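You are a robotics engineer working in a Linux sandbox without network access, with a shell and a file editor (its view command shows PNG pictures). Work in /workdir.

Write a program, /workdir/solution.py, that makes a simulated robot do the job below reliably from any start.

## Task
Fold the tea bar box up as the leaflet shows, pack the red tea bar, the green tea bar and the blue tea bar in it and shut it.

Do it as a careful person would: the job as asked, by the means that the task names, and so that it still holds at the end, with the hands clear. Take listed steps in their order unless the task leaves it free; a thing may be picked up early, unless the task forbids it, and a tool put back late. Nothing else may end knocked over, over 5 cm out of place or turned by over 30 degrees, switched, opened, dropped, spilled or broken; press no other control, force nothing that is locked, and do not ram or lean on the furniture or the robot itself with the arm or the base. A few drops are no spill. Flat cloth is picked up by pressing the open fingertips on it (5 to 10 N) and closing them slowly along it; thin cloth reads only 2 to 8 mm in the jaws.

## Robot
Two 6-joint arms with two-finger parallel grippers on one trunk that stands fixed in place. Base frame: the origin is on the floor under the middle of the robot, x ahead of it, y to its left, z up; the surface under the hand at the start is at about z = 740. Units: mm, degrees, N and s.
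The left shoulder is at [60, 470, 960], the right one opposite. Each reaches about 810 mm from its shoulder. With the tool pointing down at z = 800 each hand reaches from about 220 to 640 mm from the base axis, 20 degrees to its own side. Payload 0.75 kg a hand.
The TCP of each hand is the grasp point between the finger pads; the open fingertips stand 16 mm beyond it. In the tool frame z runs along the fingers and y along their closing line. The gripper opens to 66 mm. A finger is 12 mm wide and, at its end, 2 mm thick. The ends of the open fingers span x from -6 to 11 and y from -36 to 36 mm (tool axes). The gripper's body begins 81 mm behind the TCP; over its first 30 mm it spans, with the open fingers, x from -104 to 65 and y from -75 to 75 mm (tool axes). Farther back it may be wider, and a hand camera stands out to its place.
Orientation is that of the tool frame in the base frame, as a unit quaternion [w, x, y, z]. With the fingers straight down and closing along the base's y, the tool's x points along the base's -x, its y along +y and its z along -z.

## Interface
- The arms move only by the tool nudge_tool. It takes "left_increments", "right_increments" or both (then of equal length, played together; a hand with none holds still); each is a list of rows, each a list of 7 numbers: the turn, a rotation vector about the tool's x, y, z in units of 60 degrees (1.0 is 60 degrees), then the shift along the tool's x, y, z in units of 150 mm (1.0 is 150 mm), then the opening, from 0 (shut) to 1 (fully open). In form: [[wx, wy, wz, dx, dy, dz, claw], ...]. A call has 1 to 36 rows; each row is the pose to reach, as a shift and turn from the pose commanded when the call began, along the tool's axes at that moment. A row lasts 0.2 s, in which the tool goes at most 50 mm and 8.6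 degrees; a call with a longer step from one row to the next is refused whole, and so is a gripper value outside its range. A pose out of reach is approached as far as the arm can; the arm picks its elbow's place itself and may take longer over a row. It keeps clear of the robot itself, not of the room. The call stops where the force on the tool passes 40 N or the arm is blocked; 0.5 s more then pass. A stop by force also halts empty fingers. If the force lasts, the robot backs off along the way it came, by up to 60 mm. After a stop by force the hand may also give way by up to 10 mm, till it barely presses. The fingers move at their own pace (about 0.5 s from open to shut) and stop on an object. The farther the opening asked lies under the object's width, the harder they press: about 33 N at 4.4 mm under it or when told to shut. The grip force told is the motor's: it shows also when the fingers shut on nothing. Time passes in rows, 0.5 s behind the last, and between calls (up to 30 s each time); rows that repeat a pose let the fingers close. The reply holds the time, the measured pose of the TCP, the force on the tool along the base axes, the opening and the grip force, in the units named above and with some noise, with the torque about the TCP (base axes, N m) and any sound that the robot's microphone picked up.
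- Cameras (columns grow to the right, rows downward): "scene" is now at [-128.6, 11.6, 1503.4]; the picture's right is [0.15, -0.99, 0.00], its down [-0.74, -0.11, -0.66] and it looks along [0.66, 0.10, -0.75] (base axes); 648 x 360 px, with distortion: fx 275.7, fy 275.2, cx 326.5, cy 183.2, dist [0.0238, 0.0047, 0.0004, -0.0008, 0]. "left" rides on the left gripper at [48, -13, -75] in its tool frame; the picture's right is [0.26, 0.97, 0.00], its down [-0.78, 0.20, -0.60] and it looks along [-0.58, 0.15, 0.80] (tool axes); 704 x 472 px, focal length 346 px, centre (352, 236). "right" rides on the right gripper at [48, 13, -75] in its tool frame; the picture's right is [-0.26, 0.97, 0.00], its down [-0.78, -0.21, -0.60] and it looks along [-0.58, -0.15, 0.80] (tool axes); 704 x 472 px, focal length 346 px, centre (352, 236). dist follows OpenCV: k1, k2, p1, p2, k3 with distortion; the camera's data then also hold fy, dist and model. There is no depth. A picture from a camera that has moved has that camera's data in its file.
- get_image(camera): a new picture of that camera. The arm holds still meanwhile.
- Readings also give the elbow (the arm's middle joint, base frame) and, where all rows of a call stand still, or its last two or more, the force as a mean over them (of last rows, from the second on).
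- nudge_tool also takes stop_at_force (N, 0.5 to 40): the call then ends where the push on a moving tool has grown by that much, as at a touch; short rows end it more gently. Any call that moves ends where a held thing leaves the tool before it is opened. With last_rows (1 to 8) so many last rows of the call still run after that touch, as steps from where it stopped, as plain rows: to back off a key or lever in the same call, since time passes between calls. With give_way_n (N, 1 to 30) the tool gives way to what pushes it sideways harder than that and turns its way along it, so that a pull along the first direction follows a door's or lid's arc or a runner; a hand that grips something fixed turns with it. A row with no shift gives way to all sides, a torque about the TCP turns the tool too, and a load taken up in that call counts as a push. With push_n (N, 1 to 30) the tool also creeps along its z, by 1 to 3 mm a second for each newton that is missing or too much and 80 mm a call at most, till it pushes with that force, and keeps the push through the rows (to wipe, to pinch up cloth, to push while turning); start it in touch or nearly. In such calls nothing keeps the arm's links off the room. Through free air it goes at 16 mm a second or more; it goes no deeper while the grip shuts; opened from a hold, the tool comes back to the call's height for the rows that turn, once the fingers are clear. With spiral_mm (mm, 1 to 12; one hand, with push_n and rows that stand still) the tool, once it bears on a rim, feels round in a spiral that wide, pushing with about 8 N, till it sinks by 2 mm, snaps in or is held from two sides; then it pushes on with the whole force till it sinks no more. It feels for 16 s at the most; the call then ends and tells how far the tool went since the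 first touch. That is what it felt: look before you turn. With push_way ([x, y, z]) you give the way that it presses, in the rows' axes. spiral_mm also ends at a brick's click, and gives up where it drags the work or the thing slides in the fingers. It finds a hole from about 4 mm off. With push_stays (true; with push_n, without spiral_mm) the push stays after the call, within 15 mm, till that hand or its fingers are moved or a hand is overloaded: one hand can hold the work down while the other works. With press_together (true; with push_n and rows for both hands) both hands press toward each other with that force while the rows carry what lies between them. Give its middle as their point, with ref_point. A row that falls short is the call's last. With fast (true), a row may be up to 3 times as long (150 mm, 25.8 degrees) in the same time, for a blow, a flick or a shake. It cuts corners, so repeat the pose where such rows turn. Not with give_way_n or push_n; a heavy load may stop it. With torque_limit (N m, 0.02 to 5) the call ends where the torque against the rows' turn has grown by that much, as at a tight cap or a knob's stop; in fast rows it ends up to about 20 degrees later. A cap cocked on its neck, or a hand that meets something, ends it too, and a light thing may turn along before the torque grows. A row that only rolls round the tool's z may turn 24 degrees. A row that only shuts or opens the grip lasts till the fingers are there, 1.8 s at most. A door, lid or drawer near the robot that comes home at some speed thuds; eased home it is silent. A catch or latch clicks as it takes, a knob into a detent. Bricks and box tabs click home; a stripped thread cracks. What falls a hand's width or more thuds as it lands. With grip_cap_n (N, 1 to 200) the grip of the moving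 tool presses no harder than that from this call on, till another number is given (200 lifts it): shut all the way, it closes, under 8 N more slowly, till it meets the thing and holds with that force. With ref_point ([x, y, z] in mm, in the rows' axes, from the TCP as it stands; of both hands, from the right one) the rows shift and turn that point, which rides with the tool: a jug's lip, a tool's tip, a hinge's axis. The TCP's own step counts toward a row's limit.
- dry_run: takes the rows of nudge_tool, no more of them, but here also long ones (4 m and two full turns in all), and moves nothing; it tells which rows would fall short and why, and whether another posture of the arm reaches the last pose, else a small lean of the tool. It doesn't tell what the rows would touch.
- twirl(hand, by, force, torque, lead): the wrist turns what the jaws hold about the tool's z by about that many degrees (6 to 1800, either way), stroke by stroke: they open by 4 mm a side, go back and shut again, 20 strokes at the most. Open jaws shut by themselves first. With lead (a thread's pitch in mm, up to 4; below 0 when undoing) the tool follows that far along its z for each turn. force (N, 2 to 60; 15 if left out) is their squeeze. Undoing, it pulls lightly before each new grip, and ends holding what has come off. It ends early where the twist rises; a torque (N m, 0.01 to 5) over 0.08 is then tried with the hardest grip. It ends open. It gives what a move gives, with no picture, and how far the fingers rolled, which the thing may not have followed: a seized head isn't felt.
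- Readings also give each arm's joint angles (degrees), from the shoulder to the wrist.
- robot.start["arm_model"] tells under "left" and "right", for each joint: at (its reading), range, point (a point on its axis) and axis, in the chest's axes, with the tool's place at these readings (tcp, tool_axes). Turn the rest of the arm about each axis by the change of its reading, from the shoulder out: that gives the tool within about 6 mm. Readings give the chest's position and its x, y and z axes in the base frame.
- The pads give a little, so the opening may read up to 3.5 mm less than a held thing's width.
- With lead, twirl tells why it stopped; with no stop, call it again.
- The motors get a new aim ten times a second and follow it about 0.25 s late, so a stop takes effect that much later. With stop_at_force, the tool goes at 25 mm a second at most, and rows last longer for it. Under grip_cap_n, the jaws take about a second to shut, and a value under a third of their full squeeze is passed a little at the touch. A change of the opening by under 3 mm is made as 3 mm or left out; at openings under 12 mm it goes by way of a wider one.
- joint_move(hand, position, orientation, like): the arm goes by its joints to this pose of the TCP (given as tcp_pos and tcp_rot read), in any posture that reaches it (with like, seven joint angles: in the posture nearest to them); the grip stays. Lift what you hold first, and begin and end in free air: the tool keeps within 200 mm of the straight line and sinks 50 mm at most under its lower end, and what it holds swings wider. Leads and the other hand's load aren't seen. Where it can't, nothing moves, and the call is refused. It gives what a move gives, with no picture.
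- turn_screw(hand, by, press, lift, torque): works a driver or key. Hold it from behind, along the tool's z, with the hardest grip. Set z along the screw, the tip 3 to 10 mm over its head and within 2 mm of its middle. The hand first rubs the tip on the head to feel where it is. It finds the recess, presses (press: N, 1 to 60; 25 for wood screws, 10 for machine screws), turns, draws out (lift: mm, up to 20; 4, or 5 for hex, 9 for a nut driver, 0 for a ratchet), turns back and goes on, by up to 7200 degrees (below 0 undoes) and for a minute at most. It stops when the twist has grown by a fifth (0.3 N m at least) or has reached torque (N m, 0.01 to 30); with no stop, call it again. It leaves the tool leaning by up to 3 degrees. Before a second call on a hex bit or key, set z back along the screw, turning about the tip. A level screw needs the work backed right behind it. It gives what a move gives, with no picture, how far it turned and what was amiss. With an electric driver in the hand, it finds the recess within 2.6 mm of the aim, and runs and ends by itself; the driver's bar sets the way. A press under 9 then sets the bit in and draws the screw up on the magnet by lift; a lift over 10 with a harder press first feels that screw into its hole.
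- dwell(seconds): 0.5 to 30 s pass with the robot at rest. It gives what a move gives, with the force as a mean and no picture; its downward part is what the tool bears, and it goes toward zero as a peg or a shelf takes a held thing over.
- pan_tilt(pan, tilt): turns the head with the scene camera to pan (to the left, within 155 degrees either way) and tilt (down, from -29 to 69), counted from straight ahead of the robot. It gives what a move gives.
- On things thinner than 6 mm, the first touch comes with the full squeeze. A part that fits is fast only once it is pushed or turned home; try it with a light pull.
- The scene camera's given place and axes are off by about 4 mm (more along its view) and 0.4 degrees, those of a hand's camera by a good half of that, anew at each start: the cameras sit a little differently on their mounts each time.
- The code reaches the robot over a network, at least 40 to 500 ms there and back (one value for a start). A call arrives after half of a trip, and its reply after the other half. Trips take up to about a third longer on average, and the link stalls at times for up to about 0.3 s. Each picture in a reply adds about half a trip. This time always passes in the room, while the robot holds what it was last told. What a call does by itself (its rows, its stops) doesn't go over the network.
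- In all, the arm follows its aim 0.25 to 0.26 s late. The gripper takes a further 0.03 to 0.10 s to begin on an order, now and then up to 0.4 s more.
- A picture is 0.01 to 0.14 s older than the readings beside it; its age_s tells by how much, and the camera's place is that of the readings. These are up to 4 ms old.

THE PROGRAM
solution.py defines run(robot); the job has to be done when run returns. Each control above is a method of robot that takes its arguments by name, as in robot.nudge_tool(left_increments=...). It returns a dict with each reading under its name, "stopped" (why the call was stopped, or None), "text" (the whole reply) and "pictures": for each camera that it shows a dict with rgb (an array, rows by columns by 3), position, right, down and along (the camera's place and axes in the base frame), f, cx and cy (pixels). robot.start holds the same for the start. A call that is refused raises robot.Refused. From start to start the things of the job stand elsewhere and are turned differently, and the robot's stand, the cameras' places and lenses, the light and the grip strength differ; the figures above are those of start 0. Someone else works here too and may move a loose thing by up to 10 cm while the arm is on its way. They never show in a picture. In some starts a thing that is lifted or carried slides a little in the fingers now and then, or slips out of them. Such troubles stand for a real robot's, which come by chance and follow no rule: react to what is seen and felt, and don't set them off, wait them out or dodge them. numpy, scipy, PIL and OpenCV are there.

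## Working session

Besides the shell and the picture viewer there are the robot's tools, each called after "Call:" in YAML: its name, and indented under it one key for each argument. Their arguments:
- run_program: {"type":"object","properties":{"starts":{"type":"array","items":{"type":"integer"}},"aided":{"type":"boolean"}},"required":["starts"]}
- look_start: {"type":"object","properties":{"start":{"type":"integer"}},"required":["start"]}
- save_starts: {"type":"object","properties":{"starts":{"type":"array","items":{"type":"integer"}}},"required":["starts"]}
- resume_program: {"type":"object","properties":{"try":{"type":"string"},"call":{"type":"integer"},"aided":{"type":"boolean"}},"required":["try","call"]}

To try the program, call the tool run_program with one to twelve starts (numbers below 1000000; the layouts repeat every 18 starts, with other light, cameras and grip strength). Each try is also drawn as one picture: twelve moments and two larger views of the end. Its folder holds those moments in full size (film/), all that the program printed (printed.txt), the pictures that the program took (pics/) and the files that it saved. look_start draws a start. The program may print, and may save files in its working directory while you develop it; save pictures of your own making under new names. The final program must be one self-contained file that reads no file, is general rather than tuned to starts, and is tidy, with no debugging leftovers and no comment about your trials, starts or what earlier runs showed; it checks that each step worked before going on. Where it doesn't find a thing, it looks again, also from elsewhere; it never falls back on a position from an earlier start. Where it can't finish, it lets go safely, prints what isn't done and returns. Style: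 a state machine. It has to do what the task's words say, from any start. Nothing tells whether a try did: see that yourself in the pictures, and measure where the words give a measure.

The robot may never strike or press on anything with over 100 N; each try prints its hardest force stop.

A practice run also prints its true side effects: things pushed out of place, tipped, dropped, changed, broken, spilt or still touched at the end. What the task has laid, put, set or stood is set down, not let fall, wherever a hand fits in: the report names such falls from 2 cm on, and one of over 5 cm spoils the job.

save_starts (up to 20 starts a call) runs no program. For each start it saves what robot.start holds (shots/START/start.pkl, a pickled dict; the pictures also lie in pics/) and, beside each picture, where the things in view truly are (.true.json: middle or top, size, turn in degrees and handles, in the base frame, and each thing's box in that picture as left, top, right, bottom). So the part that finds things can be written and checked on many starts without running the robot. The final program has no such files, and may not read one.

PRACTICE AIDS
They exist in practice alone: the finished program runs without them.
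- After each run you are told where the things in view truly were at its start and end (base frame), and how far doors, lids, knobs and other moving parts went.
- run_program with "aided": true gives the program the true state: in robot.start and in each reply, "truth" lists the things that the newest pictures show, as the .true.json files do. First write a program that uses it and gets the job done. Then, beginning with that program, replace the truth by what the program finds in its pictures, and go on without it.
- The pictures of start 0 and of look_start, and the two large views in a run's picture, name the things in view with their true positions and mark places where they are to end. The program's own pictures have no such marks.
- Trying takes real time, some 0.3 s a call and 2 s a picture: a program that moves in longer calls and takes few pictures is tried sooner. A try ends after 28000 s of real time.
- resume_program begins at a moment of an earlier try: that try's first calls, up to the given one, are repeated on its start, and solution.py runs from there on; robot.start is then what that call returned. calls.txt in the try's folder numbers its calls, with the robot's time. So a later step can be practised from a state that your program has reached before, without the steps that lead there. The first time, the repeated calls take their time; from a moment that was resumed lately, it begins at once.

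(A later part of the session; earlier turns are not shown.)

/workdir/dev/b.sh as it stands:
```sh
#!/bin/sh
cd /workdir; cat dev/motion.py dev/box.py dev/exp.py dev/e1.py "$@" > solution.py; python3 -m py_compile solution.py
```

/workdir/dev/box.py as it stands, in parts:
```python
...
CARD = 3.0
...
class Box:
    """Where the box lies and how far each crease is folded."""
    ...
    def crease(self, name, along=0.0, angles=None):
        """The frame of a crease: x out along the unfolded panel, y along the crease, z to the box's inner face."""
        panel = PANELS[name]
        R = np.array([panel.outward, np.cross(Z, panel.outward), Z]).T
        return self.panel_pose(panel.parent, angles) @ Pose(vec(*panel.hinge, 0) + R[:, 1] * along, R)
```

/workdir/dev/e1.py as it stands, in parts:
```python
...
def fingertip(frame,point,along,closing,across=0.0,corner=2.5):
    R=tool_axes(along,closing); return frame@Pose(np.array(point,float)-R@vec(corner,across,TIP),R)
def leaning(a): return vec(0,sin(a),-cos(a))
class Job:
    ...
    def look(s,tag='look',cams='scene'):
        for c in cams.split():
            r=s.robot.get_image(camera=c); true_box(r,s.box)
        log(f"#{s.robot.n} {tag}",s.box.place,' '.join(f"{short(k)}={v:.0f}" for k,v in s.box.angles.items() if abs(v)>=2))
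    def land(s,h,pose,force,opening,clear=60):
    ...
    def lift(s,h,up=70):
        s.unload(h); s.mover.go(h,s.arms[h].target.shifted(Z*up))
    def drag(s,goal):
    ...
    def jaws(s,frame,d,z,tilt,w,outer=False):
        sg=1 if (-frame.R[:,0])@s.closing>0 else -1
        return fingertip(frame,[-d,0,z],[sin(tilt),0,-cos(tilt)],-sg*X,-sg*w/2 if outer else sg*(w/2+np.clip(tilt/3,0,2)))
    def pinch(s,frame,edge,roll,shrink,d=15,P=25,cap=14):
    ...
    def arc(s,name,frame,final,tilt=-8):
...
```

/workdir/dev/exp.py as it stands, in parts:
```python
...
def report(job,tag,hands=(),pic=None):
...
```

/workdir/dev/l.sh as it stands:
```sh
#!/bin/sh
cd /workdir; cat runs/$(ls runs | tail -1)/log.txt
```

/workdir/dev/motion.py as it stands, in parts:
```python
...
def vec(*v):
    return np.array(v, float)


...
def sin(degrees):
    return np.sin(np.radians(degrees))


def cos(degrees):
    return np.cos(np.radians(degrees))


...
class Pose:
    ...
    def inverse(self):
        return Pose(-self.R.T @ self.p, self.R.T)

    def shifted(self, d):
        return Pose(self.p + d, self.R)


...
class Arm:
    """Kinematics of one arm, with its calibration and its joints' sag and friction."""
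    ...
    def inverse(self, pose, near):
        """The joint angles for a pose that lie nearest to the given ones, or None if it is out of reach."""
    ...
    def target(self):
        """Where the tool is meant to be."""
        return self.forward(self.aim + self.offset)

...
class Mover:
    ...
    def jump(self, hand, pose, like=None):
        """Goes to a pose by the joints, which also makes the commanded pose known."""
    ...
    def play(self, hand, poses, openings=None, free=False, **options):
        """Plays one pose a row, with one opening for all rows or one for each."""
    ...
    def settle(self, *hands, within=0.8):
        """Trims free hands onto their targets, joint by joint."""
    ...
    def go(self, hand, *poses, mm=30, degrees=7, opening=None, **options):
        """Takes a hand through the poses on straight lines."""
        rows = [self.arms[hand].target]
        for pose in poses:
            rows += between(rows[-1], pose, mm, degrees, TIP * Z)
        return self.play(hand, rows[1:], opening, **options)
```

```bash
cd /workdir; cat dev/exp.py dev/e1.py
```

```text
import pickle, json
np.set_printoptions(precision=1, suppress=True, linewidth=200)
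LOG=open('log.txt','w')
def log(*a): print(*a,file=LOG,flush=True)
NM={'left side':'near side','right side':'far side','left front ear':'near front ear','right front ear':'far front ear','left back ear':'near back ear','right back ear':'far back ear','left lid wing':'near wing','right lid wing':'far wing','lid flap':'flap'}
def short(k): return ''.join(w[0] for w in k.split()).upper()+('ing' if 'wing' in k else '')
def truth(r): return {NM.get(n,n):t for t in r.get('truth',[]) for n in [t['name'].replace('tea bar box ','')]}
def true_box(r,box=None):
    T=truth(r); box=box or Box(0,0,0)
    for k in box.angles:
        if k in T: box.angles[k]=T[k]['now']
    K=[k for k in ('near side','far side','front wall','back wall') if k in T]
    if 'tea bar box' in T:
        b=T['tea bar box']; c=np.array(b['centre'],float)
        A=np.array([(0,0)]+[PANELS[k].hinge for k in K],float); B=np.array([c[:2]]+[T[k]['pivot'][:2] for k in K])
        ax=[np.degrees(np.arctan2(*T[k]['axis'][1::-1]))-np.degrees(np.arctan2(*np.cross(PANELS[k].outward,Z)[1::-1])) for k in K]
        ax=(np.array(ax)+180)%360-180
        box.place=least_squares(lambda x:np.r_[((A@turn(Z*x[2])[:2,:2].T+x[:2])-B).ravel(),x[2]-b['yaw'],(x[2]-ax)],[c[0],c[1],b['yaw']]).x
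    return box
def report(job,tag,hands=(),pic=None):
    m=job.mover; r=m.reply
    if pic:
        for c in pic.split(): r=m.robot.get_image(camera=c)
    T=truth(r); s=' '.join(f"{short(k)}={T[k]['now']:.0f}" for k in PANELS if k in T and abs(T[k]['now'])>=2)
    b=T.get('tea bar box'); inv=job.box.pose.inverse()
    if b: s+=f" | box {inv@np.array(b['centre'])} yaw {b['yaw']-job.box.place[2]:.0f}"+(f" tilt {b['tilt']}" if b['tilt'] else '')
    for h in hands:
        a=m.arms[h]; s+=f" | {h[0]} tip {inv@(a.pose@(TIP*Z))} e {inv.R@(a.pose@(TIP*Z)-a.target@(TIP*Z))} F {inv.R@a.force} w {a.width}"
    extra=[l for l in m.reply['text'].split('\n') if any(k in l for k in('sound','short','hear','click','slip','left the'))]
    log(f"{m.reply['time']:.0f} #{getattr(m.robot,'n',0)} {tag}: {s}",m.reply['stopped'] or '',*extra)
OFF={0:([0.74,-0.02,0.13,-2.49,0.42,0.26],[1.41,0.54,-0.29,-3.03,-1.11,-1.43]),4:([0.52,0.13,-0.17,-0.58,-0.8,1.92],[0.76,0.18,-0.43,-0.29,-1.33,4.02])}
RANGE=[[-175.0, 175.0], [-104.0, 70.0], [0.0, 0.0], [2.0, 178.0], [-175.0, 175.0], [-105.0, 126.0], [-175.0, 175.0]]
class Counted:
    def __init__(s,robot):
        s.r=robot; s.n=0; s.Refused=robot.Refused; s.start=dict(robot.start); s.start.setdefault('arm_model',{h:{'range':RANGE} for h in HANDS})
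    def __getattr__(s,k):
        def f(**a):
            s.n+=1; return getattr(s.r,k)(**a)
        return f
from scipy.spatial import cKDTree
def _box(a,b,st=8):
    g=[np.linspace(a[i],b[i],int(abs(b[i]-a[i])/st)+2) for i in range(3)]; P=np.stack(np.meshgrid(*g),-1).reshape(-1,3)
    return P[((P==np.array(a))|(P==np.array(b))).any(1)]
_BODY=np.concatenate([_box([-32,-75,-100],[27,75,-77]),_box([-38,-20,-135],[15,20,-100]),_box([-104,-26,-125],[-70,26,-95]),_box([-70,-20,-137],[-38,20,-115]),_box([-35,-35,-215],[35,35,-135],12)])
def hand_points(arm,pose,w,q):
    F=[]
    for z in np.r_[16:-36:-4,-45,-55,-65,-75]:
        k=min(16-z,51); hw=6+k*.43 if z>-40 else 20; c=2.5*(1-k/51); i=w/2+.07*(16-z); o=w/2+2+.5*k
        F+=[(c+a*hw,s*y,z) for a in(-1,-.5,0,.5,1) for y in(i,(i+o)/2,o) for s in(1,-1)]
    P=pose@np.concatenate([F,_BODY,_box([27,-13*arm.side-13,-90],[65,-13*arm.side+13,-66])])
    R=turn(arm.axes[0]*q[0])@turn(Y*q[1]); el=arm.points[1]+R@(arm.points[2]-arm.points[1]); wr=pose@(-199.75*Z)
    d=unit(wr-el); a=unit(np.cross(d,Z)); b=np.cross(d,a)
    C=[el+(wr-el)*t+32*(a*cos(k)+b*sin(k)) for t in np.linspace(0,1,15) for k in range(0,360,45)]
    return np.concatenate([P,C]),len(F)
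CLEAR={}
_send=Mover.send
def send(self,steps,**o):
    n=max(map(len,steps.values())); worst=(999,999,999)
    for k in sorted({*range(0,n,2),n-1}):
        P={}
        for h,a in self.arms.items():
            st=steps[h][min(k,len(steps[h])-1)] if h in steps else Step(a.aim,0,0,a.opening)
            P[h]=hand_points(a,a.forward(st.q+a.offset),st.opening,st.q+a.offset)
        d=cKDTree(P['left'][0]).query(P['right'][0],distance_upper_bound=60)[0].min()
        B=np.concatenate([P[h][0][P[h][1]:] for h in steps])
        worst=np.minimum(worst,(d,B[:,2].min()-740,np.hypot(np.maximum(B[:,0]-165,0),np.maximum(B[:,2]-850,0)).min()))
    if worst[0]<18 or worst[1]<22 or worst[2]<15: log(f'   !! clearance hands {worst[0]:.0f} table {worst[1]:.0f} platform {worst[2]:.0f}')
    return _send(self,steps,**o)
Mover.send=send


PARK={'left':Pose([280,380,1000],tool_axes(-Z,-X)),'right':Pose([300,-300,980],tool_axes(-Z,X))}
def fingertip(frame,point,along,closing,across=0.0,corner=2.5):
    R=tool_axes(along,closing); return frame@Pose(np.array(point,float)-R@vec(corner,across,TIP),R)
def leaning(a): return vec(0,sin(a),-cos(a))
class Job:
    def __init__(s,robot,n=0):
        s.robot=Counted(robot); s.mover=Mover(s.robot); s.arms=s.mover.arms
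        for h,o in zip(HANDS,OFF[n]): s.arms[h].offset=np.array(o)
        s.box=true_box(robot.start)
    def look(s,tag='look',cams='scene'):
        for c in cams.split():
            r=s.robot.get_image(camera=c); true_box(r,s.box)
        log(f"#{s.robot.n} {tag}",s.box.place,' '.join(f"{short(k)}={v:.0f}" for k,v in s.box.angles.items() if abs(v)>=2))
    def land(s,h,pose,force,opening,clear=60):
        m,a=s.mover,s.arms[h]
        m.go(h,pose.shifted(Z*clear),opening=opening,free=True,grip_cap_n=200)
        m.go(h,pose.shifted(Z*5),mm=20,free=True); m.settle(h)
        m.go(h,pose.shifted(-Z*1),mm=3)
        a.push=-Z*force*.8; m.go(h,pose,mm=3)
        for k in range(3):
            d=force-a.force[2]
            if abs(d)<3: break
            a.push=a.push-Z*d*.8; m.go(h,pose)
    def unload(s,h):
        a=s.arms[h]; a.push=np.zeros(3); s.mover.go(h,a.target.shifted(Z*1.5))
    def lift(s,h,up=70):
        s.unload(h); s.mover.go(h,s.arms[h].target.shifted(Z*up))
    def drag(s,goal):
        m=s.mover
        f={'left':lambda b:fingertip(b.pose,[20,183,CARD],-Z,-X),'right':lambda b:fingertip(b.pose,[0,-95,CARD],leaning(32),X,corner=-3.5)}
        for h in HANDS: m.jump(h,f[h](s.box).shifted(Z*80)); s.land(h,f[h](s.box),8,0)
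        report(s,'landed',HANDS)
        a=s.box.place; n=int(np.hypot(*(goal-a)[:2])/12)+4
        m.send({h:s.arms[h].steps([f[h](Box(*(a+(goal-a)*t))) for t in np.arange(1,n+1)/n],[0]*n) for h in HANDS}); report(s,'dragged',HANDS)
        for h in HANDS: s.lift(h)
        s.look()
    def jaws(s,frame,d,z,tilt,w,outer=False):
        sg=1 if (-frame.R[:,0])@s.closing>0 else -1
        return fingertip(frame,[-d,0,z],[sin(tilt),0,-cos(tilt)],-sg*X,-sg*w/2 if outer else sg*(w/2+np.clip(tilt/3,0,2)))
    def pinch(s,frame,edge,roll,shrink,d=15,P=25,cap=14):
        m,a=s.mover,s.arms['left']
        d=min(d,60-edge); w=d+edge+6; t0=-np.degrees(2.8/w)
        s.land('left',s.jaws(frame,d,CARD,t0,w),P,w); report(s,f'pinch landed d {d:.0f}',['left'])
        m.play('left',[s.jaws(frame,d,CARD,t0,w-6)]*2,w-6-shrink-10,grip_cap_n=cap); report(s,'squeezed',['left'])
        ts=np.r_[t0+1,t0+2.5,np.arange(3,roll+.1,3)]
        m.play('left',[s.jaws(frame,d-shrink*.5*t/roll,CARD,t,w-6-shrink*t/roll) for t in ts]); report(s,'rolled',['left'])
        s.unload('left')
        m.play('left',[s.jaws(frame,d,CARD+5,ts[-1],w-6-shrink).shifted(frame.R[:,0]*k) for k in(0,2,4,6)],66,grip_cap_n=200)
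        m.go('left',a.target.shifted(Z*50+frame.R[:,0]*8)); s.look()
    def arc(s,name,frame,final,tilt=-8):
        m,a=s.mover,s.arms['left']; th0=s.box.angles[name]
        edge=lambda t:vec(45*cos(t)+1.5*sin(t),1.5+45*sin(t)-1.5*cos(t))
        low=edge(th0)[1]-2.5
        def tip(t,pre):
            p=edge(t)-low*vec(cos(min(max(t,86+tilt),180)),sin(max(t,86+tilt)))
            p=p-pre*vec(cos(t*.5),sin(t*.5)*0)
            return s.jaws(frame,-p[0],p[1],tilt,66,True)
        start=tip(th0,-6)
        m.go('left',start.shifted(Z*60),opening=66,free=True); m.go('left',start.shifted(Z*6),mm=20,free=True); m.go('left',start,mm=4,free=True); m.settle('left')
        report(s,'arc start',['left'])
        m.go('left',tip(th0,5),mm=4); report(s,'arc touch',['left'])
        for t1,t2 in((th0,55),(55,85),(85,final)):
            m.play('left',[tip(t,5) for t in np.linspace(t1,t2,6)[1:]]); report(s,f'arc {t2}',['left'])
        m.play('left',[tip(t,0) for t in np.linspace(final,70,4)]); report(s,f'arc back',['left'])
        m.go('left',a.target.shifted(Z*60)); s.look(cams='scene left')
def run(robot):
    s=Job(robot); m=s.mover
    s.look(); s.drag(vec(372,190,-6)); s.closing=-X
    s.land('right',fingertip(s.box.pose,[0,-52,CARD],leaning(36),X,corner=-3.5),20,0); report(s,'hold',['right'])
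    for side,al in(('near side',-35),('far side',35)):
        for k in range(3):
            th=s.box.angles[side]
            if th>8: break
            s.pinch(s.box.crease(side,al),45,33,6)
        else: return
        s.arc(side,s.box.crease(side,al),116)
    s.lift('right'); s.look()
```

View /workdir/start0/pics/000_scene.png

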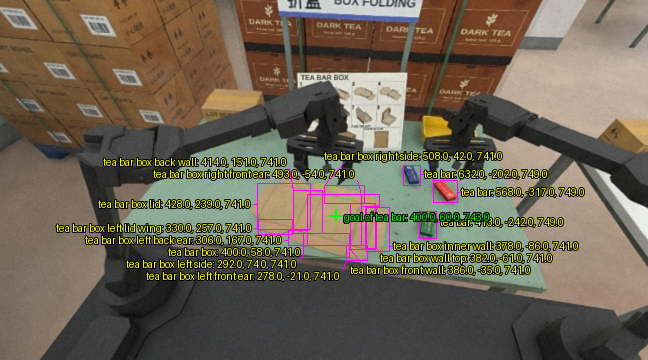

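```bash
cd /workdir; dev/l.sh; ls runs/022_start0 runs/022_start0/film runs/022_start0/pics; cat dev/flat.py dev/mont.py; cat /tmp/b.py; ls pics
```

```text
#1 look [400.2  58.   -8.7] 
19 #15 landed:  | box [-0.2 -0.   2. ] yaw -0 | l tip [ 18.6 185.6   3.2] e [-1.4  0.1  0.2] F [-3.1  1.1 10.7] w 0.0 | r tip [  1.4 -92.    3.1] e [ 1.4  0.  -1.7] F [0.  1.8 5.5] w 0.0 
23 #16 dragged:  | box [-32.1 109.4   2. ] yaw 4 | l tip [-33.  306.8   2.4] e [ 3.6 -5.6 -0.6] F [ 2.3 -3.6  8.4] w 0.0 | r tip [-28.8  26.7   3.4] e [14.7 -7.6 -1.4] F [-0.3 -7.   7.4] w 0.0 
#21 look [383.  173.6  -5. ] 
39 #30 hold:  | box [-0.1  0.4  1. ] yaw -0 | r tip [  0.9 -48.5   3. ] e [ 0.9  0.7 -2. ] F [ 0.8  3.1 19. ] w 0.0 
46 #34 pinch landed d 15:  | box [ 0.  -0.6  1. ] yaw -0 | l tip [-104.5   39.     1.4] e [ 0.   1.5 -0.2] F [-4.2  5.1 26.6] w 65.7 
47 #35 squeezed:  | box [ 0.  -0.6  1. ] yaw -0 | l tip [-102.1   38.9    1.7] e [-0.6  1.4 -0. ] F [-5.4  5.2 27.1] w 60.8 
51 #36 rolled: NS=43 | box [ 0.  -0.6  1. ] yaw -0 | l tip [-100.2   39.1   18. ] e [-1.4  1.6 -0.8] F [-5.7  1.9 22. ] w 49.0 
#40 look [383.4 173.   -5.2] NS=18
64 #47 arc start: NS=18 | box [-0.4 -0.   1. ] yaw 0 | l tip [-100.6   37.6    7.2] e [ 0.2  0.1 -0.1] F [-0.   1.3  1.2] w 65.7 
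65 #48 arc touch: NS=18 | box [-0.4 -0.   1. ] yaw 0 | l tip [-96.   38.9   5.2] e [-6.1  1.4 -2.2] F [-4.   1.3  1.6] w 66.1 
67 #49 arc 55: NS=51 | box [-0.4 -0.   1. ] yaw 0 | l tip [-81.8  39.   27.1] e [-7.7  1.5 -4.1] F [-3.5 -0.8 -4.2] w 66.1 
69 #50 arc 85: NS=80 | box [0.6 0.1 1. ] yaw 0 | l tip [-62.5  39.1  36.3] e [-8.   1.6 -3.4] F [-6.   1.7  1.3] w 66.1 
71 #51 arc 116: NS=113 | box [0.6 0.1 1. ] yaw 0 | l tip [-44.7  38.9  34.5] e [-7.   1.4 -2.7] F [-5.7  3.4  2.2] w 66.1 
73 #52 arc back: NS=74 | box [0.6 0.1 1. ] yaw 0 | l tip [-67.5  35.8  36.6] e [ 0.8 -1.7 -0.3] F [ 1.7 -1.8 -3. ] w 65.7 
#55 look [383.6 173.   -5.2] NS=58
86 #64 pinch landed d 15: NS=58 | box [-0.6 -0.1  1. ] yaw 0 | l tip [106.4  36.9   1.7] e [ 1.9 -0.6  0.1] F [ 3.4 -1.7 22.9] w 65.0 
87 #65 squeezed: NS=58 | box [-0.6 -0.1  1. ] yaw 0 | l tip [101.6  37.    1.6] e [ 0.2 -0.5 -0.2] F [ 1.6 -2.4 28.2] w 55.5 
runs/022_start0:
calls.txt
film
film.png
log.txt
pics
printed.txt
solution.py

runs/022_start0/film:
00_0s.png
01_6s.png
02_12s.png
03_23s.png
04_28s.png
05_41s.png
06_47s.png
07_55s.png
08_65s.png
09_74s.png
10_80s.png
11_87s.png

runs/022_start0/pics:
000_left.json
000_left.png
000_right.json
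000_right.png
000_scene.json
000_scene.png
001_scene.json
001_scene.png
026_scene.json
026_scene.png
049_scene.json
049_scene.png
066_scene.json
066_scene.png
067_left.json
067_left.png
import cv2,numpy as np,json
from scipy.optimize import least_squares
from scipy.spatial.transform import Rotation as Rot
from scipy.ndimage import map_coordinates as mc, gaussian_filter1d as gf
np.set_printoptions(precision=2,suppress=True,linewidth=200)
half=[[0,286],[65,286],[77.5,250],[82,249.2],[82,243],[119,229],[119,163],[111,148],[103,137],[96,129.5],[89,125],[82,123.3],[82,116.6],[86.5,116.6],[86.5,68.2],[89.6,68.2],[89.6,120.7],[120,120.7],[130,100],[130,68.2],[131.5,68.2],[131.5,-68.2],[130,-68.2],[130,-107],[120,-126],[89,-126],[89,-68.2],[87.5,-71.6],[87.5,-116.6],[83.5,-116.6],[83.5,-123.4],[80.5,-165.5],[64,-165.5],[62,-168.5],[32,-168.5],[30,-165.5],[0,-165.5]]
slot=[[29,-62.3],[29,-67],[65.5,-67],[65.5,-62.3],[29,-62.3]]
creases=[[[86.5,-60],[86.5,60]],[[0,71.6],[75,71.6]],[[0,-71.6],[25,-71.6]],[[0,116.6],[75,116.6]],[[0,249.2],[70,249.2]],[[82,130],[82,235]],[[95,68.2],[125,68.2]],[[95,-68.2],[125,-68.2]]]
class V:
  def __init__(v,d,Rb,cb):
    v.d=d; v.im=d['rgb'][...,::-1].copy()
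    v.R=Rot.from_matrix(Rb.T@np.array([d['right'],d['down'],d['along']]).T).as_matrix(); v.p=Rb.T@(np.array(d['position'])-cb)
    g=cv2.GaussianBlur(v.im.astype('f4'),(0,0),0.7)+1
    v.c=np.log(g[...,2]/g[...,1]); v.l=g.mean(-1); v.dark=cv2.dilate(cv2.morphologyEx((v.l<65).astype('u1'),cv2.MORPH_OPEN,np.ones((9,9))),np.ones((9,9)))
    v.t=np.zeros(6)
def proj(v,P,t=None):
    t=v.t if t is None else t
    R=Rot.from_rotvec(t[:3]).as_matrix()@v.R; Q=(np.c_[P,np.zeros(len(P))]-v.p-t[3:])@R
    return Q[:,:2]/np.maximum(Q[:,2:],1)*v.d['f']+[v.d['cx']-.5,v.d['cy']-.5]
def samples(poly,step=4):
    P=[];N=[]
    for s in(1,-1):
        q=np.array(poly,float)*[s,1]
        for A,B in zip(q[:-1],q[1:]):
            L=np.linalg.norm(B-A)
            if L<9: continue
            t=(B-A)/L
            for k in np.arange(3,L-2.9,step): P.append(A+t*k);N.append(s*np.array([-t[1],t[0]]))
    return np.array(P),np.array(N)
P,N=map(np.concatenate,zip(samples(half[:11]),samples(half[17:26]),samples(half[30:])))
CP=np.concatenate([samples(c)[0] for c in creases]);CN=np.concatenate([samples(c)[1] for c in creases])
def meas(v,P,N,r,crease=False):
    s=np.arange(-r,r+.01,0.2); Q=(P[:,None]+N[:,None]*s[None,:,None]).reshape(-1,2); uv=proj(v,Q)
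    ok=((uv>2)&(uv<[701,469])).all(1)&(mc(v.dark,uv.T[::-1],order=0)==0); ok=ok.reshape(len(P),-1).all(1)
    if crease:
        l=gf(mc(v.l,uv.T[::-1],order=1).reshape(len(P),-1),6,axis=1); k=l.argmin(1); ok&=(k>2)&(k<len(s)-3)
    else:
        c=mc(v.c,uv.T[::-1],order=1).reshape(len(P),-1); g=-gf(c,3,axis=1,order=1); k=g.argmax(1); ok&=g.max(1)>0.01
    return ok,proj(v,P+N*s[k][:,None])
def back(v,uv,t,z=0):
    R=Rot.from_rotvec(t[:3]).as_matrix()@v.R; d=np.c_[(uv-[v.d['cx']-.5,v.d['cy']-.5])/v.d['f'],np.ones(len(uv))]@R.T; o=v.p+t[3:]
    return (o+d*((z-o[2])/d[:,2])[:,None])[:,:2]
def zz(v,P,N): return np.where(((v.p[:2]-P)*N).sum(1)>0,-2.,0)
def fit(v):
    for r in (25,18,12,8,5,4,4):
        ok,uv=meas(v,P,N,r); ok2,uv2=meas(v,CP,CN,min(r,5),True)
        wc=0 if r>5 else .7
        z=zz(v,P,N)
        fun=lambda t: np.r_[((back(v,uv[ok],t,z[ok])-P[ok])*N[ok]).sum(1),wc*((back(v,uv2[ok2],t)-CP[ok2])*CN[ok2]).sum(1),t[:3]*(10 if r<8 else 60),t[3:]*(.03 if r<8 else .3)]
        res=least_squares(fun,v.t,loss='soft_l1',f_scale=.5); v.t=res.x
    v.ok,v.uv,v.ok2,v.uv2,v.z=ok,uv,ok2,uv2,z
    v.cov=np.linalg.inv(res.jac.T@res.jac)*.25
    return np.median(abs(fun(v.t))),ok.sum()
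import sys
from PIL import Image, ImageDraw
def mont(files,out,cols=2,scale=1.0,flip=True):
    ims=[]
    for f in files:
        im=Image.open(f).convert('RGB')
        if flip and 'scene' not in f and 'film' not in f: im=im.rotate(180)
        if scale!=1: im=im.resize((int(im.width*scale),int(im.height*scale)),Image.LANCZOS)
        ImageDraw.Draw(im).text((3,3),f.split('/')[-1],fill=(255,255,0))
        ims.append(im)
    W=max(i.width for i in ims);H=max(i.height for i in ims)
    o=Image.new('RGB',(W*cols,H*((len(ims)+cols-1)//cols)))
    for j,i in enumerate(ims): o.paste(i,((j%cols)*W,(j//cols)*H))
    o.save(out)
if __name__=='__main__':
    mont(sys.argv[3:],'/tmp/m.png',int(sys.argv[1]),float(sys.argv[2]))
import sys,pickle; sys.path.insert(0,'/workdir/dev')
from flat import *
from kin import *
out=pickle.load(open('/tmp/cal.pkl','rb'))
def tau(k,q):
    p,R,P,A=k.fk(q,True)
    ms=[(0.8,P[1]*.3+P[2]*.7,1),(0.35,P[2]*.4+P[3]*.6,2),(0.35,P[3]*.3+P[4]*.7,3),(.1,P[4]*.5+P[5]*.5,4),(.6,P[5]+R@[-5,0,10],5)]
    return np.array([sum(np.cross(c-P[j],[0,0,-9.81*m])@A[j] for m,c,l in ms if l>=j) for j in range(6)])/1000
for run,(vs,start,Rb,cb) in out.items():
  for h in('left','right'):
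    k=Kin(start,h); W=[v for v in vs if v.h==h and v.m[0]<.4]
    for v in W:
        v.Rt=Rb@rotv(v.t[:3])@v.R; v.pt=Rb@(v.p+v.t[3:])+cb; v.Rn=Rb@v.R; v.pn=Rb@v.p+cb
        v.p0,v.R0=k.fk(v.q); v.tau=tau(k,v.q)
        v.Rc=v.R0.T@v.Rn; v.pc=v.R0.T@(v.pn-v.p0)
        v.W=np.linalg.cholesky(np.linalg.inv(v.cov+np.diag([1e-6]*3+[.03]*3))).T
    print(run,h,len(W),np.mean([v.pc for v in W],0),np.std([v.pc for v in W],0), 'tau',np.mean([v.tau for v in W],0),np.std([v.tau for v in W],0))
    def err(x,v,use):
        dq=x[:6]+use[0]*x[6:12]*v.tau+use[1]*x[12:18]*np.tanh(v.tau/.05)+use[2]*x[27:33]*(v.q-60)/100
        p,R=k.fk(v.q+dq); Rc=R@rotv(np.radians(x[18:21]))@v.Rc; pc=p+R@(v.pc+x[21:24])
        Z=rotv([0,0,np.radians(x[26])]); Rc=Z@Rc; pc=Z@(pc-cb)+cb+[x[24],x[25],0]
        return np.r_[Rb.T@Rot.from_matrix(v.Rt@Rc.T).as_rotvec(),Rb.T@(v.pt-pc)], v.pt-v.Rt@v.Rc.T@v.pc-(pc-Rc@v.Rc.T@v.pc)
    for use in ([0,0,0],[1,0,0],[1,1,0],[1,1,1]):
        sig=np.r_[[3]*6,[1]*6,[1]*6,[.3]*3,[2]*3,.5,.5,.4,[1]*6]
        r=least_squares(lambda x:np.concatenate([v.W@err(x,v,use)[0] for v in W]+[x/sig]),np.zeros(33),loss='soft_l1',f_scale=2)
        x=r.x; E=np.array([err(x,v,use)[0] for v in W]); T=np.array([err(x,v,use)[1] for v in W])
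        print(use,'cost %.0f'%r.cost,'rot',np.degrees(E[:,:3].std(0)),'tcp',T.std(0),'off',x[:6],'comp',x[7:11],'bl',x[13:17],'cam',x[18:24],x[27:] if use[2] else '')
        if use==[1,1,0]:
            D=[]
            for v in W:
                p,R,P,A=k.fk(v.q,True); J=np.r_[Rb.T@A.T,Rb.T@np.cross(A,v.pn-P).T]; D.append(np.degrees(np.linalg.solve(J,err(x,v,use)[0])))
            D=np.array(D); C=np.array([v.qc-v.q for v in W]); C-=C.mean(0)
            print('   joint resid',D.std(0),'corr with cmd err',np.array([np.corrcoef(D[:,j],C[:,j])[0,1] for j in range(6)]))
```

```bash
cd /workdir; python3 -c "
import json,glob
f=glob.glob('shots/0/pics/*scene*.true.json') or glob.glob('shots/0/*scene*true.json')
print(f)
d=json.load(open(f[0]))
for t in (d if isinstance(d,list) else d.get('things',d)): print(t)
" | cut -c1-600; cat runs/022_start0/printed.txt | tail -30; ls -R shots/0
```

```text
['shots/0/pics/000_scene.true.json']
{'name': 'tea bar box', 'centre': [400.0, 58.0, 741.0], 'size': [173.0, 143.0, 3.0], 'yaw': -9.0, 'tilt': 0, 'foot_top_z': [740.0, 743.0], 'box': [307, 194, 361, 245]}
{'name': 'tea bar', 'centre': [568.0, -317.0, 749.0], 'size': [85.0, 38.0, 18.0], 'yaw': 29.0, 'tilt': 0, 'foot_top_z': [740.0, 758.0], 'box': [433, 180, 457, 202]}
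{'name': 'tea bar box inside', 'top': [400.0, 60.0, 743.0], 'size': [146.0, 106.0], 'yaw': -9.0}
{'name': 'tea bar', 'centre': [413.0, -242.0, 749.0], 'size': [85.0, 38.0, 18.0], 'yaw': 169.0, 'tilt': 0, 'foot_top_z': [740.0, 758.0], 'box': [419, 211, 436, 238]}
{'name': 'tea bar', 'centre': [632.0, -202.0, 749.0], 'size': [85.0, 38.0, 18.0], 'yaw': -165.0, 'tilt': 0, 'foot_top_z': [740.0, 758.0], 'box': [403, 165, 420, 185]}
{'name': 'tea bar box inner wall', 'centre': [378.0, -86.0, 741.0], 'handles': [[376.0, -100.0, 741.0]], 'moves': 'turns', 'axis': [-0.99, 0.15, 0.0], 'pivot': [381.0, -64.0, 741.0], 'now': 0.0, 'shut_open': [90.0, 0.0], 'box': [366, 207, 389, 251]}
{'name': 'tea bar box wall top', 'centre': [382.0, -61.0, 741.0], 'moves': 'turns', 'axis': [-0.99, 0.15, 0.0], 'pivot': [382.0, -57.0, 741.0], 'now': -0.0, 'shut_open': [90.0, 0.0], 'box': [365, 206, 376, 248]}
{'name': 'tea bar box left side', 'centre': [292.0, 74.0, 741.0], 'moves': 'turns', 'axis': [0.15, 0.99, 0.0], 'pivot': [315.0, 71.0, 741.0], 'now': 0.0, 'shut_open': [90.0, 0.0], 'box': [303, 233, 349, 257]}
{'name': 'tea bar box front wall', 'centre': [386.0, -35.0, 741.0], 'moves': 'turns', 'axis': [-0.99, 0.15, 0.0], 'pivot': [389.0, -13.0, 741.0], 'now': -0.0, 'shut_open': [90.0, 0.0], 'box': [350, 203, 375, 249]}
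{'name': 'tea bar box right front ear', 'centre': [493.0, -54.0, 741.0], 'handles': [[486.0, -75.0, 741.0]], 'moves': 'turns', 'axis': [-0.99, 0.15, 0.0], 'pivot': [498.0, -26.0, 741.0], 'now': -0.0, 'shut_open': [90.0, 0.0], 'box': [361, 194, 379, 206]}
{'name': 'tea bar box left back ear', 'centre': [306.0, 167.0, 741.0], 'handles': [[318.0, 184.0, 741.0]], 'moves': 'turns', 'axis': [0.99, -0.15, 0.0], 'pivot': [302.0, 142.0, 741.0], 'now': 0.0, 'shut_open': [90.0, 0.0], 'box': [288, 230, 307, 245]}
{'name': 'tea bar box left front ear', 'centre': [278.0, -21.0, 741.0], 'handles': [[283.0, -45.0, 741.0]], 'moves': 'turns', 'axis': [-0.99, 0.15, 0.0], 'pivot': [281.0, 7.0, 741.0], 'now': -0.0, 'shut_open': [90.0, 0.0], 'box': [346, 245, 367, 260]}
{'name': 'tea bar box back wall', 'centre': [414.0, 151.0, 741.0], 'moves': 'turns', 'axis': [0.99, -0.15, 0.0], 'pivot': [411.0, 129.0, 741.0], 'now': -0.0, 'shut_open': [90.0, 0.0], 'box': [293, 190, 322, 233]}
{'name': 'tea bar box left lid wing', 'centre': [330.0, 257.0, 741.0], 'handles': [[320.0, 269.0, 741.0]], 'moves': 'turns', 'axis': [0.15, 0.99, 0.0], 'pivot': [347.0, 252.0, 741.0], 'now': 0.0, 'shut_open': [90.0, 0.0], 'box': [258, 219, 292, 234]}
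{'name': 'tea bar box lid', 'centre': [428.0, 239.0, 741.0], 'moves': 'turns', 'axis': [0.99, -0.15, 0.0], 'pivot': [418.0, 173.0, 741.0], 'now': -0.0, 'shut_open': [90.0, 0.0], 'box': [257, 183, 310, 229]}
{'name': 'tea bar box right side', 'centre': [508.0, 42.0, 741.0], 'moves': 'turns', 'axis': [-0.15, -0.99, 0.0], 'pivot': [486.0, 45.0, 741.0], 'now': 0.0, 'shut_open': [90.0, 0.0], 'box': [324, 185, 364, 203]}
Traceback (most recent call last):
  File "solution.py", line 518, in run
    s.pinch(s.box.crease(side,al),45,33,6)
    ~~~~~~~^^^^^^^^^^^^^^^^^^^^^^^^^^^^^^^
  File "solution.py", line 490, in pinch
    m.play('left',[s.jaws(frame,d-shrink*.5*t/roll,CARD,t,w-6-shrink*t/roll) for t in ts]); report(s,'rolled',['left'])
    ~~~~~~^^^^^^^^^^^^^^^^^^^^^^^^^^^^^^^^^^^^^^^^^^^^^^^^^^^^^^^^^^^^^^^^^^^^^^^^^^^^^^^^
  File "solution.py", line 279, in play
    stop = self.send({hand: arm.steps(poses, openings)}, **options)
                            ~~~~~~~~~^^^^^^^^^^^^^^^^^
  File "solution.py", line 190, in steps
    raise Trouble(f"the {self.hand} hand can't reach {np.round(pose.p)}")
<run_path>.Trouble: the left hand can't reach [477. 202. 772.]
shots/0:
pics
start.pkl

shots/0/pics:
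000_left.json
000_left.png
000_left.true.json
000_right.json
000_right.png
000_right.true.json
000_scene.json
000_scene.png
000_scene.true.json
```

View /workdir/runs/022_start0/pics/067_left.png

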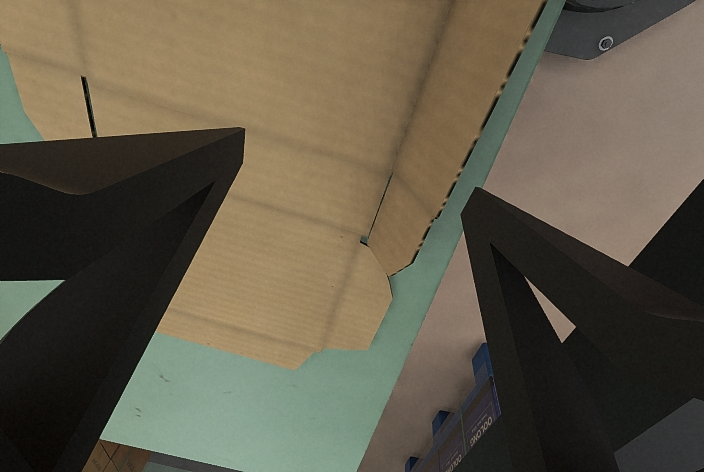

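```bash
cd /workdir; cat > /tmp/k.py <<'E'
import pickle,sys,os
os.chdir('/tmp')
src=''.join(open('/workdir/dev/'+f).read() for f in('motion.py','box.py','exp.py','e1.py'))
exec(src)
st=pickle.load(open('/workdir/shots/0/start.pkl','rb'))
a=Arm(st,'left'); print(a.range)
b=Box(383,173,-5)
class J: pass
for cl in(-X,X):
  for side,al in(('near side',-35),('far side',35)):
    j=J(); j.closing=cl; fr=b.crease(side,al)
    for t in(-8,0,15,33):
        print(cl,side,t,a.inverse(Job.jaws(j,fr,15,3,t,60),vec(45,40,60,0,70,0)))
E
python3 /tmp/k.py
```

```text
[[-175.  175.]
 [-104.   70.]
 [   2.  178.]
 [-175.  175.]
 [-105.  126.]
 [-175.  175.]]
[-1. -0. -0.] near side -8 [ 51.8  22.5 128.3 -14.2  24.3 149.5]
[-1. -0. -0.] near side 0 [ 48.1  23.6 123.6  -0.   32.8 133.1]
[-1. -0. -0.] near side 15 [ 42.4  28.2 113.8  11.7  50.6 118.9]
[-1. -0. -0.] near side 33 [ 37.1  37.5  99.9  17.7  72.3 112.2]
[-1. -0. -0.] far side -8 [ 30.7  51.2  68.6   3.7  67.4 114. ]
[-1. -0. -0.] far side 0 [ 32.1  45.7  78.4  -0.   55.9 117.1]
[-1. -0. -0.] far side 15 [ 35.3  38.2  93.4 -12.8  36.  129.9]
[-1. -0. -0.] far side 33 [ 40.   33.6 108.2 118.3 -20.8   0.5]
[1. 0. 0.] near side -8 [ 52.4  22.9 127.5 -14.1  24.8 -30. ]
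[1. 0. 0.] near side 0 [ 48.7  24.  122.9  -0.   33.2 -46.3]
[1. 0. 0.] near side 15 [ 43.   28.6 113.   11.8  50.9 -60.5]
[1. 0. 0.] near side 33 [ 37.7  37.8  99.1  17.9  72.6 -67.3]
[1. 0. 0.] far side -8 [ 31.2  51.6  67.8   3.8  67.9 -65.5]
[1. 0. 0.] far side 0 [ 32.6  46.1  77.6  -0.   56.3 -62.4]
[1. 0. 0.] far side 15 [ 35.8  38.6  92.7 -12.9  36.5 -49.6]
[1. 0. 0.] far side 33 [ 40.6  33.9 107.5 -60.8  21.3  -0. ]
```

```bash
cd /workdir; python3 - <<'E'
s=open('dev/e1.py').read()
i=s.index("    def arc(")
s=s[:i]+'''    def arc(s,name,frame,final,tilt=-8):
        m,a=s.mover,s.arms['left']; th0=s.box.angles[name]
        edge=lambda t:vec(45*cos(t)+1.5*sin(t),1.5+45*sin(t)-1.5*cos(t))
        low=min(edge(th0)[1]-2.5,12)
        def tip(t,pre):
            p=edge(t)-low*vec(cos(max(t,86+tilt)),sin(max(t,86+tilt)))
            k=np.interp(t,[90,180],[0,90])
            p=p-pre*vec(cos(k),sin(k))
            return s.jaws(frame,-p[0],p[1],tilt,66,True)
        start=tip(th0,-6)
        m.go('left',start.shifted(Z*60),opening=66,free=True); m.go('left',start.shifted(Z*6),mm=20,free=True); m.go('left',start,mm=4,free=True); m.settle('left')
        m.go('left',tip(th0,5),mm=4); report(s,'arc touch',['left'])
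        T=[th0]+[t for t in (90,120,140,160) if th0<t<final-5]+[final]
        for t1,t2 in zip(T,T[1:]):
            m.play('left',[tip(t,5) for t in np.linspace(t1,t2,int((t2-t1)/7)+2)[1:]]); report(s,f'arc {t2}',['left'])
        for t1,t2 in ((final,final-30),(final-30,final-60),(final-60,60)):
            m.play('left',[tip(t,-2) for t in np.linspace(t1,t2,4)]); report(s,f'arc back',['left'])
        m.go('left',a.target.shifted(Z*60)); s.look(); s.robot.dwell(seconds=10); s.look()
def run(robot):
    s=Job(robot); m=s.mover
    s.look(); s.drag(vec(372,190,-6)); s.closing=X
    s.land('right',fingertip(s.box.pose,[0,-52,CARD],leaning(36),X,corner=-3.5),20,0); report(s,'hold',['right'])
    m.jump('left',s.jaws(s.box.crease('near side',-35),15,90,0,66))
    for side,al,F in(('near side',-35,(140,175)),('far side',35,(175,))):
        for k in range(3):
            th=s.box.angles[side]
            if th>8: break
            s.pinch(s.box.crease(side,al),45,33,6)
        else: return
        for f in F: s.arc(side,s.box.crease(side,al),f)
    s.lift('right'); s.look()
'''
open('dev/e1.py','w').write(s)
E
dev/b.sh
```

```text
(no output)
```

Call:
run_program:
  starts: [0]
  aided: true

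```text
start 0: the program ran to its end; ended at 195 s after 130 calls; force stops 2, the hardest at 43 N; side effects: gs flat box is still touched; picture: runs/023_start0/film.png
truly, at the start (base frame, mm): tea bar box middle [400.0, 58.0, 741.0], turned -9.0 degrees; tea bar middle [568.0, -317.0, 749.0], turned 29.0 degrees; tea bar box inside top [400.0, 60.0, 743.0], turned -9.0 degrees; tea bar middle [413.0, -242.0, 749.0], turned 169.0 degrees; tea bar middle [632.0, -202.0, 749.0], turned -165.0 degrees; tea bar box inner wall middle [378.0, -86.0, 741.0], turned to 0.0 degrees (shut 90.0, open 0.0); tea bar box wall top middle [382.0, -61.0, 741.0], turned to -0.0 degrees (shut 90.0, open 0.0); tea bar box left side middle [292.0, 74.0, 741.0], turned to 0.0 degrees (shut 90.0, open 0.0); tea bar box front wall middle [386.0, -35.0, 741.0], turned to -0.0 degrees (shut 90.0, open 0.0); tea bar box right front ear middle [493.0, -54.0, 741.0], turned to -0.0 degrees (shut 90.0, open 0.0); tea bar box left back ear middle [306.0, 167.0, 741.0], turned to 0.0 degrees (shut 90.0, open 0.0); tea bar box left front ear middle [278.0, -21.0, 741.0], turned to -0.0 degrees (shut 90.0, open 0.0); tea bar box back wall middle [414.0, 151.0, 741.0], turned to -0.0 degrees (shut 90.0, open 0.0); tea bar box left lid wing middle [330.0, 257.0, 741.0], turned to 0.0 degrees (shut 90.0, open 0.0); tea bar box lid middle [428.0, 239.0, 741.0], turned to -0.0 degrees (shut 90.0, open 0.0); tea bar box right side middle [508.0, 42.0, 741.0], turned to 0.0 degrees (shut 90.0, open 0.0)
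truly, at the end (base frame, mm): tea bar box middle [399.0, 170.0, 742.0], turned -9.0 degrees; tea bar middle [568.0, -317.0, 749.0], turned 29.0 degrees; tea bar box inside top [399.0, 172.0, 743.0], turned -9.0 degrees; tea bar middle [413.0, -242.0, 749.0], turned 169.0 degrees; tea bar middle [632.0, -202.0, 749.0], turned -165.0 degrees; tea bar box front wall middle [384.0, 77.0, 742.0], turned to 0.0 degrees (shut 90.0, open 0.0); tea bar box wall top middle [380.0, 52.0, 742.0], turned to 0.1 degrees (shut 90.0, open 0.0); tea bar box right side middle [506.0, 153.0, 748.0], turned to 16.4 degrees (shut 90.0, open 0.0); tea bar box inner wall middle [376.0, 27.0, 742.0], turned to -0.0 degrees (shut 90.0, open 0.0); tea bar box right back ear middle [520.0, 246.0, 748.0], turned to 0.4 degrees (shut 90.0, open 0.0); tea bar box left side middle [312.0, 184.0, 764.0], turned to 87.2 degrees (shut 90.0, open 0.0); tea bar box left front ear middle [281.0, 97.0, 763.0], turned to -37.8 degrees (shut 90.0, open 0.0); tea bar box back wall middle [414.0, 263.0, 742.0], turned to -0.0 degrees (shut 90.0, open 0.0); tea bar box left back ear middle [311.0, 274.0, 763.0], turned to -37.8 degrees (shut 90.0, open 0.0); tea bar box right lid wing middle [526.0, 339.0, 742.0], turned to 0.0 degrees (shut 90.0, open 0.0); tea bar box lid middle [428.0, 351.0, 741.0], turned to 0.0 degrees (shut 90.0, open 0.0)
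truly, parts that move: tea bar box inner wall turns from 90 (shut) to 0 (open) degrees: 0 at the start, 0 to 0 on the way, -0 at the end; tea bar box wall top turns from 90 (shut) to 0 (open) degrees: -0 at the start, -0 to 0.1 on the way, 0.1 at the end; tea bar box left side turns from 90 (shut) to 0 (open) degrees: 0 at the start, 0 to 161.2 on the way, 87.2 at the end; tea bar box front wall turns from 90 (shut) to 0 (open) degrees: -0 at the start, -0 to -0 on the way, 0 at the end; tea bar box right front ear turns from 90 (shut) to 0 (open) degrees: -0 at the start, -0 to -0 on the way, 0 at the end; tea bar box left back ear turns from 90 (shut) to 0 (open) degrees: 0 at the start, -78.6 to 0 on the way, -37.8 at the end; tea bar box left front ear turns from 90 (shut) to 0 (open) degrees: -0 at the start, -78.6 to -0 on the way, -37.8 at the end; tea bar box back wall turns from 90 (shut) to 0 (open) degrees: -0 at the start, -0 to 0.1 on the way, -0 at the end
```

```bash
cd /workdir; dev/l.sh
```

```text
#1 look [400.2  58.   -8.7] 
22 #18 landed:  | box [-0.2 -0.   2. ] yaw -0 | l tip [ 18.9 185.1   3.2] e [-1.1 -0.4  0.2] F [-2.9  0.3 10.9] w 0.0 | r tip [  1.  -92.5   3. ] e [ 1.  -0.5 -1.9] F [-0.2  1.7  8.8] w 0.0 
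26 #19 dragged:  | box [-32.1 109.4   2. ] yaw 5 | l tip [-33.9 304.8   2.5] e [ 2.7 -7.7 -0.5] F [ 3.1 -4.4 12.5] w 0.0 | r tip [-27.9  25.3   3.1] e [15.6 -9.  -1.8] F [-0.3 -6.9 10.5] w 0.0 
#24 look [380.3 175.5  -4.7] 
42 #33 hold:  | box [0.7 0.6 1. ] yaw -0 | r tip [ -0.3 -48.3   3.2] e [-0.3  0.9 -1.9] F [-0.5  0.8 18.5] w 0.0 
53 #41 pinch landed d 15:  | box [ 0.7 -0.4  1. ] yaw -0 | l tip [-105.2   32.7    1.5] e [-0.7  0.2 -0.1] F [-4.6  1.2 22.7] w 65.4 
54 #42 squeezed:  | box [ 0.7 -0.4  1. ] yaw -0 | l tip [-102.8   32.8    1.8] e [-1.3  0.3  0.1] F [-3.3  2.5 24.2] w 59.3 
   !! clearance hands 2 table 56 platform 35
58 #43 rolled: NS=39 | box [ 0.7 -0.4  1. ] yaw -0 | l tip [-103.5   33.3   16.7] e [-4.7  0.8 -2.1] F [-3.9  0.4 17.5] w 45.6 
   !! clearance hands 0 table 56 platform 108
   !! clearance hands 0 table 57 platform 107
   !! clearance hands 4 table 61 platform 107
#47 look [381.  175.4  -5. ] NS=15
73 #55 arc touch: NS=13 | box [ 0.  -0.4  1. ] yaw -0 | l tip [-98.1  32.9   4.8] e [-7.4  0.4 -2.5] F [-7.2  2.   3. ] w 66.1 
76 #56 arc 90: NS=88 | box [ 1.  -0.3  1. ] yaw -1 | l tip [-56.4  33.2  39.5] e [-6.1  0.7 -2.3] F [-5.9  2.   2.5] w 66.1 
78 #57 arc 120: NS=122 | box [ 1.  -0.3  1. ] yaw -1 | l tip [-37.2  32.5  34.6] e [-4.2  0.  -0.7] F [-5.7  1.8  2.5] w 66.1 
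   !! clearance hands 17 table 104 platform 96
79 #58 arc 140: NS=139 NFE=-7 NBE=-7 | box [ 1.  -0.3  1. ] yaw -1 | l tip [-29.4  32.7  28.2] e [-5.2  0.2  1.8] F [-7.9  2.9 10.5] w 66.1 
   !! clearance hands 17 table 104 platform 85
81 #59 arc back: NS=109 | box [ 2.  -0.2  1. ] yaw -1 | l tip [-43.5  33.   40.6] e [ 1.3  0.5 -0.3] F [ 0.4 -1.3 -1. ] w 66.1 
83 #60 arc back: NS=81 | box [ 2.  -0.2  1. ] yaw -1 | l tip [-61.   32.5  41.2] e [ 2.5 -0.   0.2] F [ 1.6 -1.3 -1.9] w 66.1 
85 #61 arc back: NS=72 | box [ 2.  -0.2  1. ] yaw -1 | l tip [-76.   33.9  36.2] e [1.7 1.4 1. ] F [ 2.1 -1.5 -1.2] w 66.1 
#63 look [382.8 174.8  -5.7] NS=72
#65 look [382.8 174.8  -5.7] NS=72
106 #73 arc touch: NS=51 | box [11.6 -3.7  1. ] yaw -2 | l tip [-70.5  33.7  39.2] e [-8.5  1.2  2.6] F [-18.9   6.4  21.4] w 66.1 
108 #74 arc 90: NS=69 | box [13.8 -5.5  1. ] yaw -3 | l tip [-56.4  32.9  47.3] e [0. 0. 0.] F [-0.4  0.1  2.6] w 66.1 stopped in row 4 (left hand): the force on the tool passed its limit at 43 N (the readings are from after the stop); the commanded pose is now the measured one
110 #75 arc 120: NS=127 | box [16.9 -6.2  1. ] yaw -2 | l tip [-11.2  29.5  45.7] e [23.1 -3.  12.8] F [1.9 2.3 8.6] w 65.4 
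   !! clearance hands 17 table 102 platform 97
112 #76 arc 140: NS=140 NFE=-9 NBE=-9 | box [16.9 -6.2  1. ] yaw -2 | l tip [-3.6 28.9 38.4] e [22.7 -3.6 13.7] F [-1.2  4.1 13.1] w 65.7 
   !! clearance hands 10 table 92 platform 103
113 #77 arc 160: NS=149 NFE=-26 NBE=-26 | box [16.9 -6.2  1. ] yaw -2 | l tip [ 0.9 28.8 32.9] e [22.5 -3.7 18.8] F [-5.8  6.4 24.6] w 66.1 
   !! clearance hands 9 table 83 platform 107
115 #78 arc 175: NS=161 NFE=-79 NBE=-79 | box [17.  -7.2  1. ] yaw -2 | l tip [ 5.3 28.2 24.7] e [26.  -4.3 19.2] F [-3.8  5.7 22.3] w 65.7 
   !! clearance hands 9 table 83 platform 101
116 #79 arc back: NS=108 NFE=-38 NBE=-38 | box [18.  -7.1  2. ] yaw -2 | l tip [-31.   30.9  26.5] e [-2.2 -1.6 -1.4] F [ 1.4 -0.1 -0.7] w 66.1 
118 #80 arc back: NS=88 NFE=-38 NBE=-38 | box [22.  -6.7  2. ] yaw -3 | l tip [-43.4  32.2  36.7] e [-0.3 -0.3 -0.8] F [ 2.1 -0.8 -1.8] w 66.1 
120 #81 arc back: NS=87 NFE=-38 NBE=-38 | box [22.  -6.7  2. ] yaw -3 | l tip [-72.1  24.2  34.6] e [ 5.  -8.3  2.1] F [ 1.2 -1.3 -0.6] w 66.1 
#83 look [404.2 166.   -8.7] NS=87 NFE=-38 NBE=-38
#85 look [404.2 166.   -8.7] NS=87 NFE=-38 NBE=-38
144 #94 pinch landed d 15: NS=87 NFE=-38 NBE=-38 | box [-1.2 -0.2  1. ] yaw 1 | l tip [107.9  31.8   2.1] e [ 3.4 -0.7  0.5] F [ 0.5 -0.9 23.6] w 65.7 
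145 #95 squeezed: NS=87 NFE=-38 NBE=-38 | box [-1.2 -0.2  1. ] yaw -0 | l tip [101.8  31.9   2. ] e [ 0.3 -0.6  0.3] F [-3.3  1.2 29.7] w 52.8 
   !! clearance hands 2 table 56 platform 201
148 #96 rolled: NS=87 NFE=-38 NBE=-38 | box [-0.2 -0.   1. ] yaw -0 | l tip [96.5 30.7 10.6] e [0. 0. 0.] F [-1.3  1.2  0.1] w 44.8 stopped in row 11 (left hand): the force on the tool passed its limit at 42 N (the readings are from after the stop); the commanded pose is now the measured one
   !! clearance hands 8 table 79 platform 231
   !! clearance hands 1 table 61 platform 202
   !! clearance hands 2 table 61 platform 206
#100 look [403.8 166.   -8.7] NS=87 NFE=-38 NBE=-38
164 #109 pinch landed d 15: NS=87 NFE=-38 NBE=-38 | box [-1.9  0.7  1. ] yaw -0 | l tip [109.1  31.5   2.1] e [ 4.6 -1.   0.5] F [ 6.6 -3.  25.1] w 65.4 
165 #110 squeezed: NS=87 NFE=-38 NBE=-38 | box [-1.9  0.7  1. ] yaw -0 | l tip [102.   31.4   1.9] e [ 0.5 -1.1  0.2] F [-0.4 -0.3 28.6] w 50.9 
   !! clearance hands 2 table 56 platform 201
169 #111 rolled: NS=87 NFE=-38 NBE=-38 FS=6 | box [-1.9  0.7  1. ] yaw 1 | l tip [96.3 32.7 15.9] e [-2.5  0.2 -2.9] F [-1.6 -0.9 32.3] w 45.2 
   !! clearance hands 1 table 56 platform 201
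   !! clearance hands 1 table 57 platform 202
   !! clearance hands 2 table 61 platform 206
#115 look [400.8 169.   -8.7] NS=87 NFE=-38 NBE=-38 FS=6
185 #124 pinch landed d 15: NS=87 NFE=-38 NBE=-38 FS=6 | box [0.2 0.  1. ] yaw -0 | l tip [108.6  30.9   2.1] e [ 4.2 -1.6  0.5] F [ 2.7 -1.4 24. ] w 65.4 
187 #125 squeezed: NS=87 NFE=-38 NBE=-38 FS=6 | box [0.2 0.  1. ] yaw -0 | l tip [102.7  30.9   2. ] e [ 1.2 -1.6  0.3] F [-0.1 -1.3 26.1] w 53.2 
   !! clearance hands 1 table 56 platform 198
190 #126 rolled: NS=87 NFE=-38 NBE=-38 FS=41 | box [0.2 0.  1. ] yaw -0 | l tip [101.5  30.9  16.6] e [ 2.7 -1.6 -2.2] F [ 2.5 -2.7 23.5] w 45.6 
   !! clearance hands 1 table 56 platform 198
   !! clearance hands 1 table 57 platform 199
   !! clearance hands 1 table 61 platform 203
#130 look [398.8 170.4  -9. ] NS=87 NFE=-38 NBE=-38 FS=16
```

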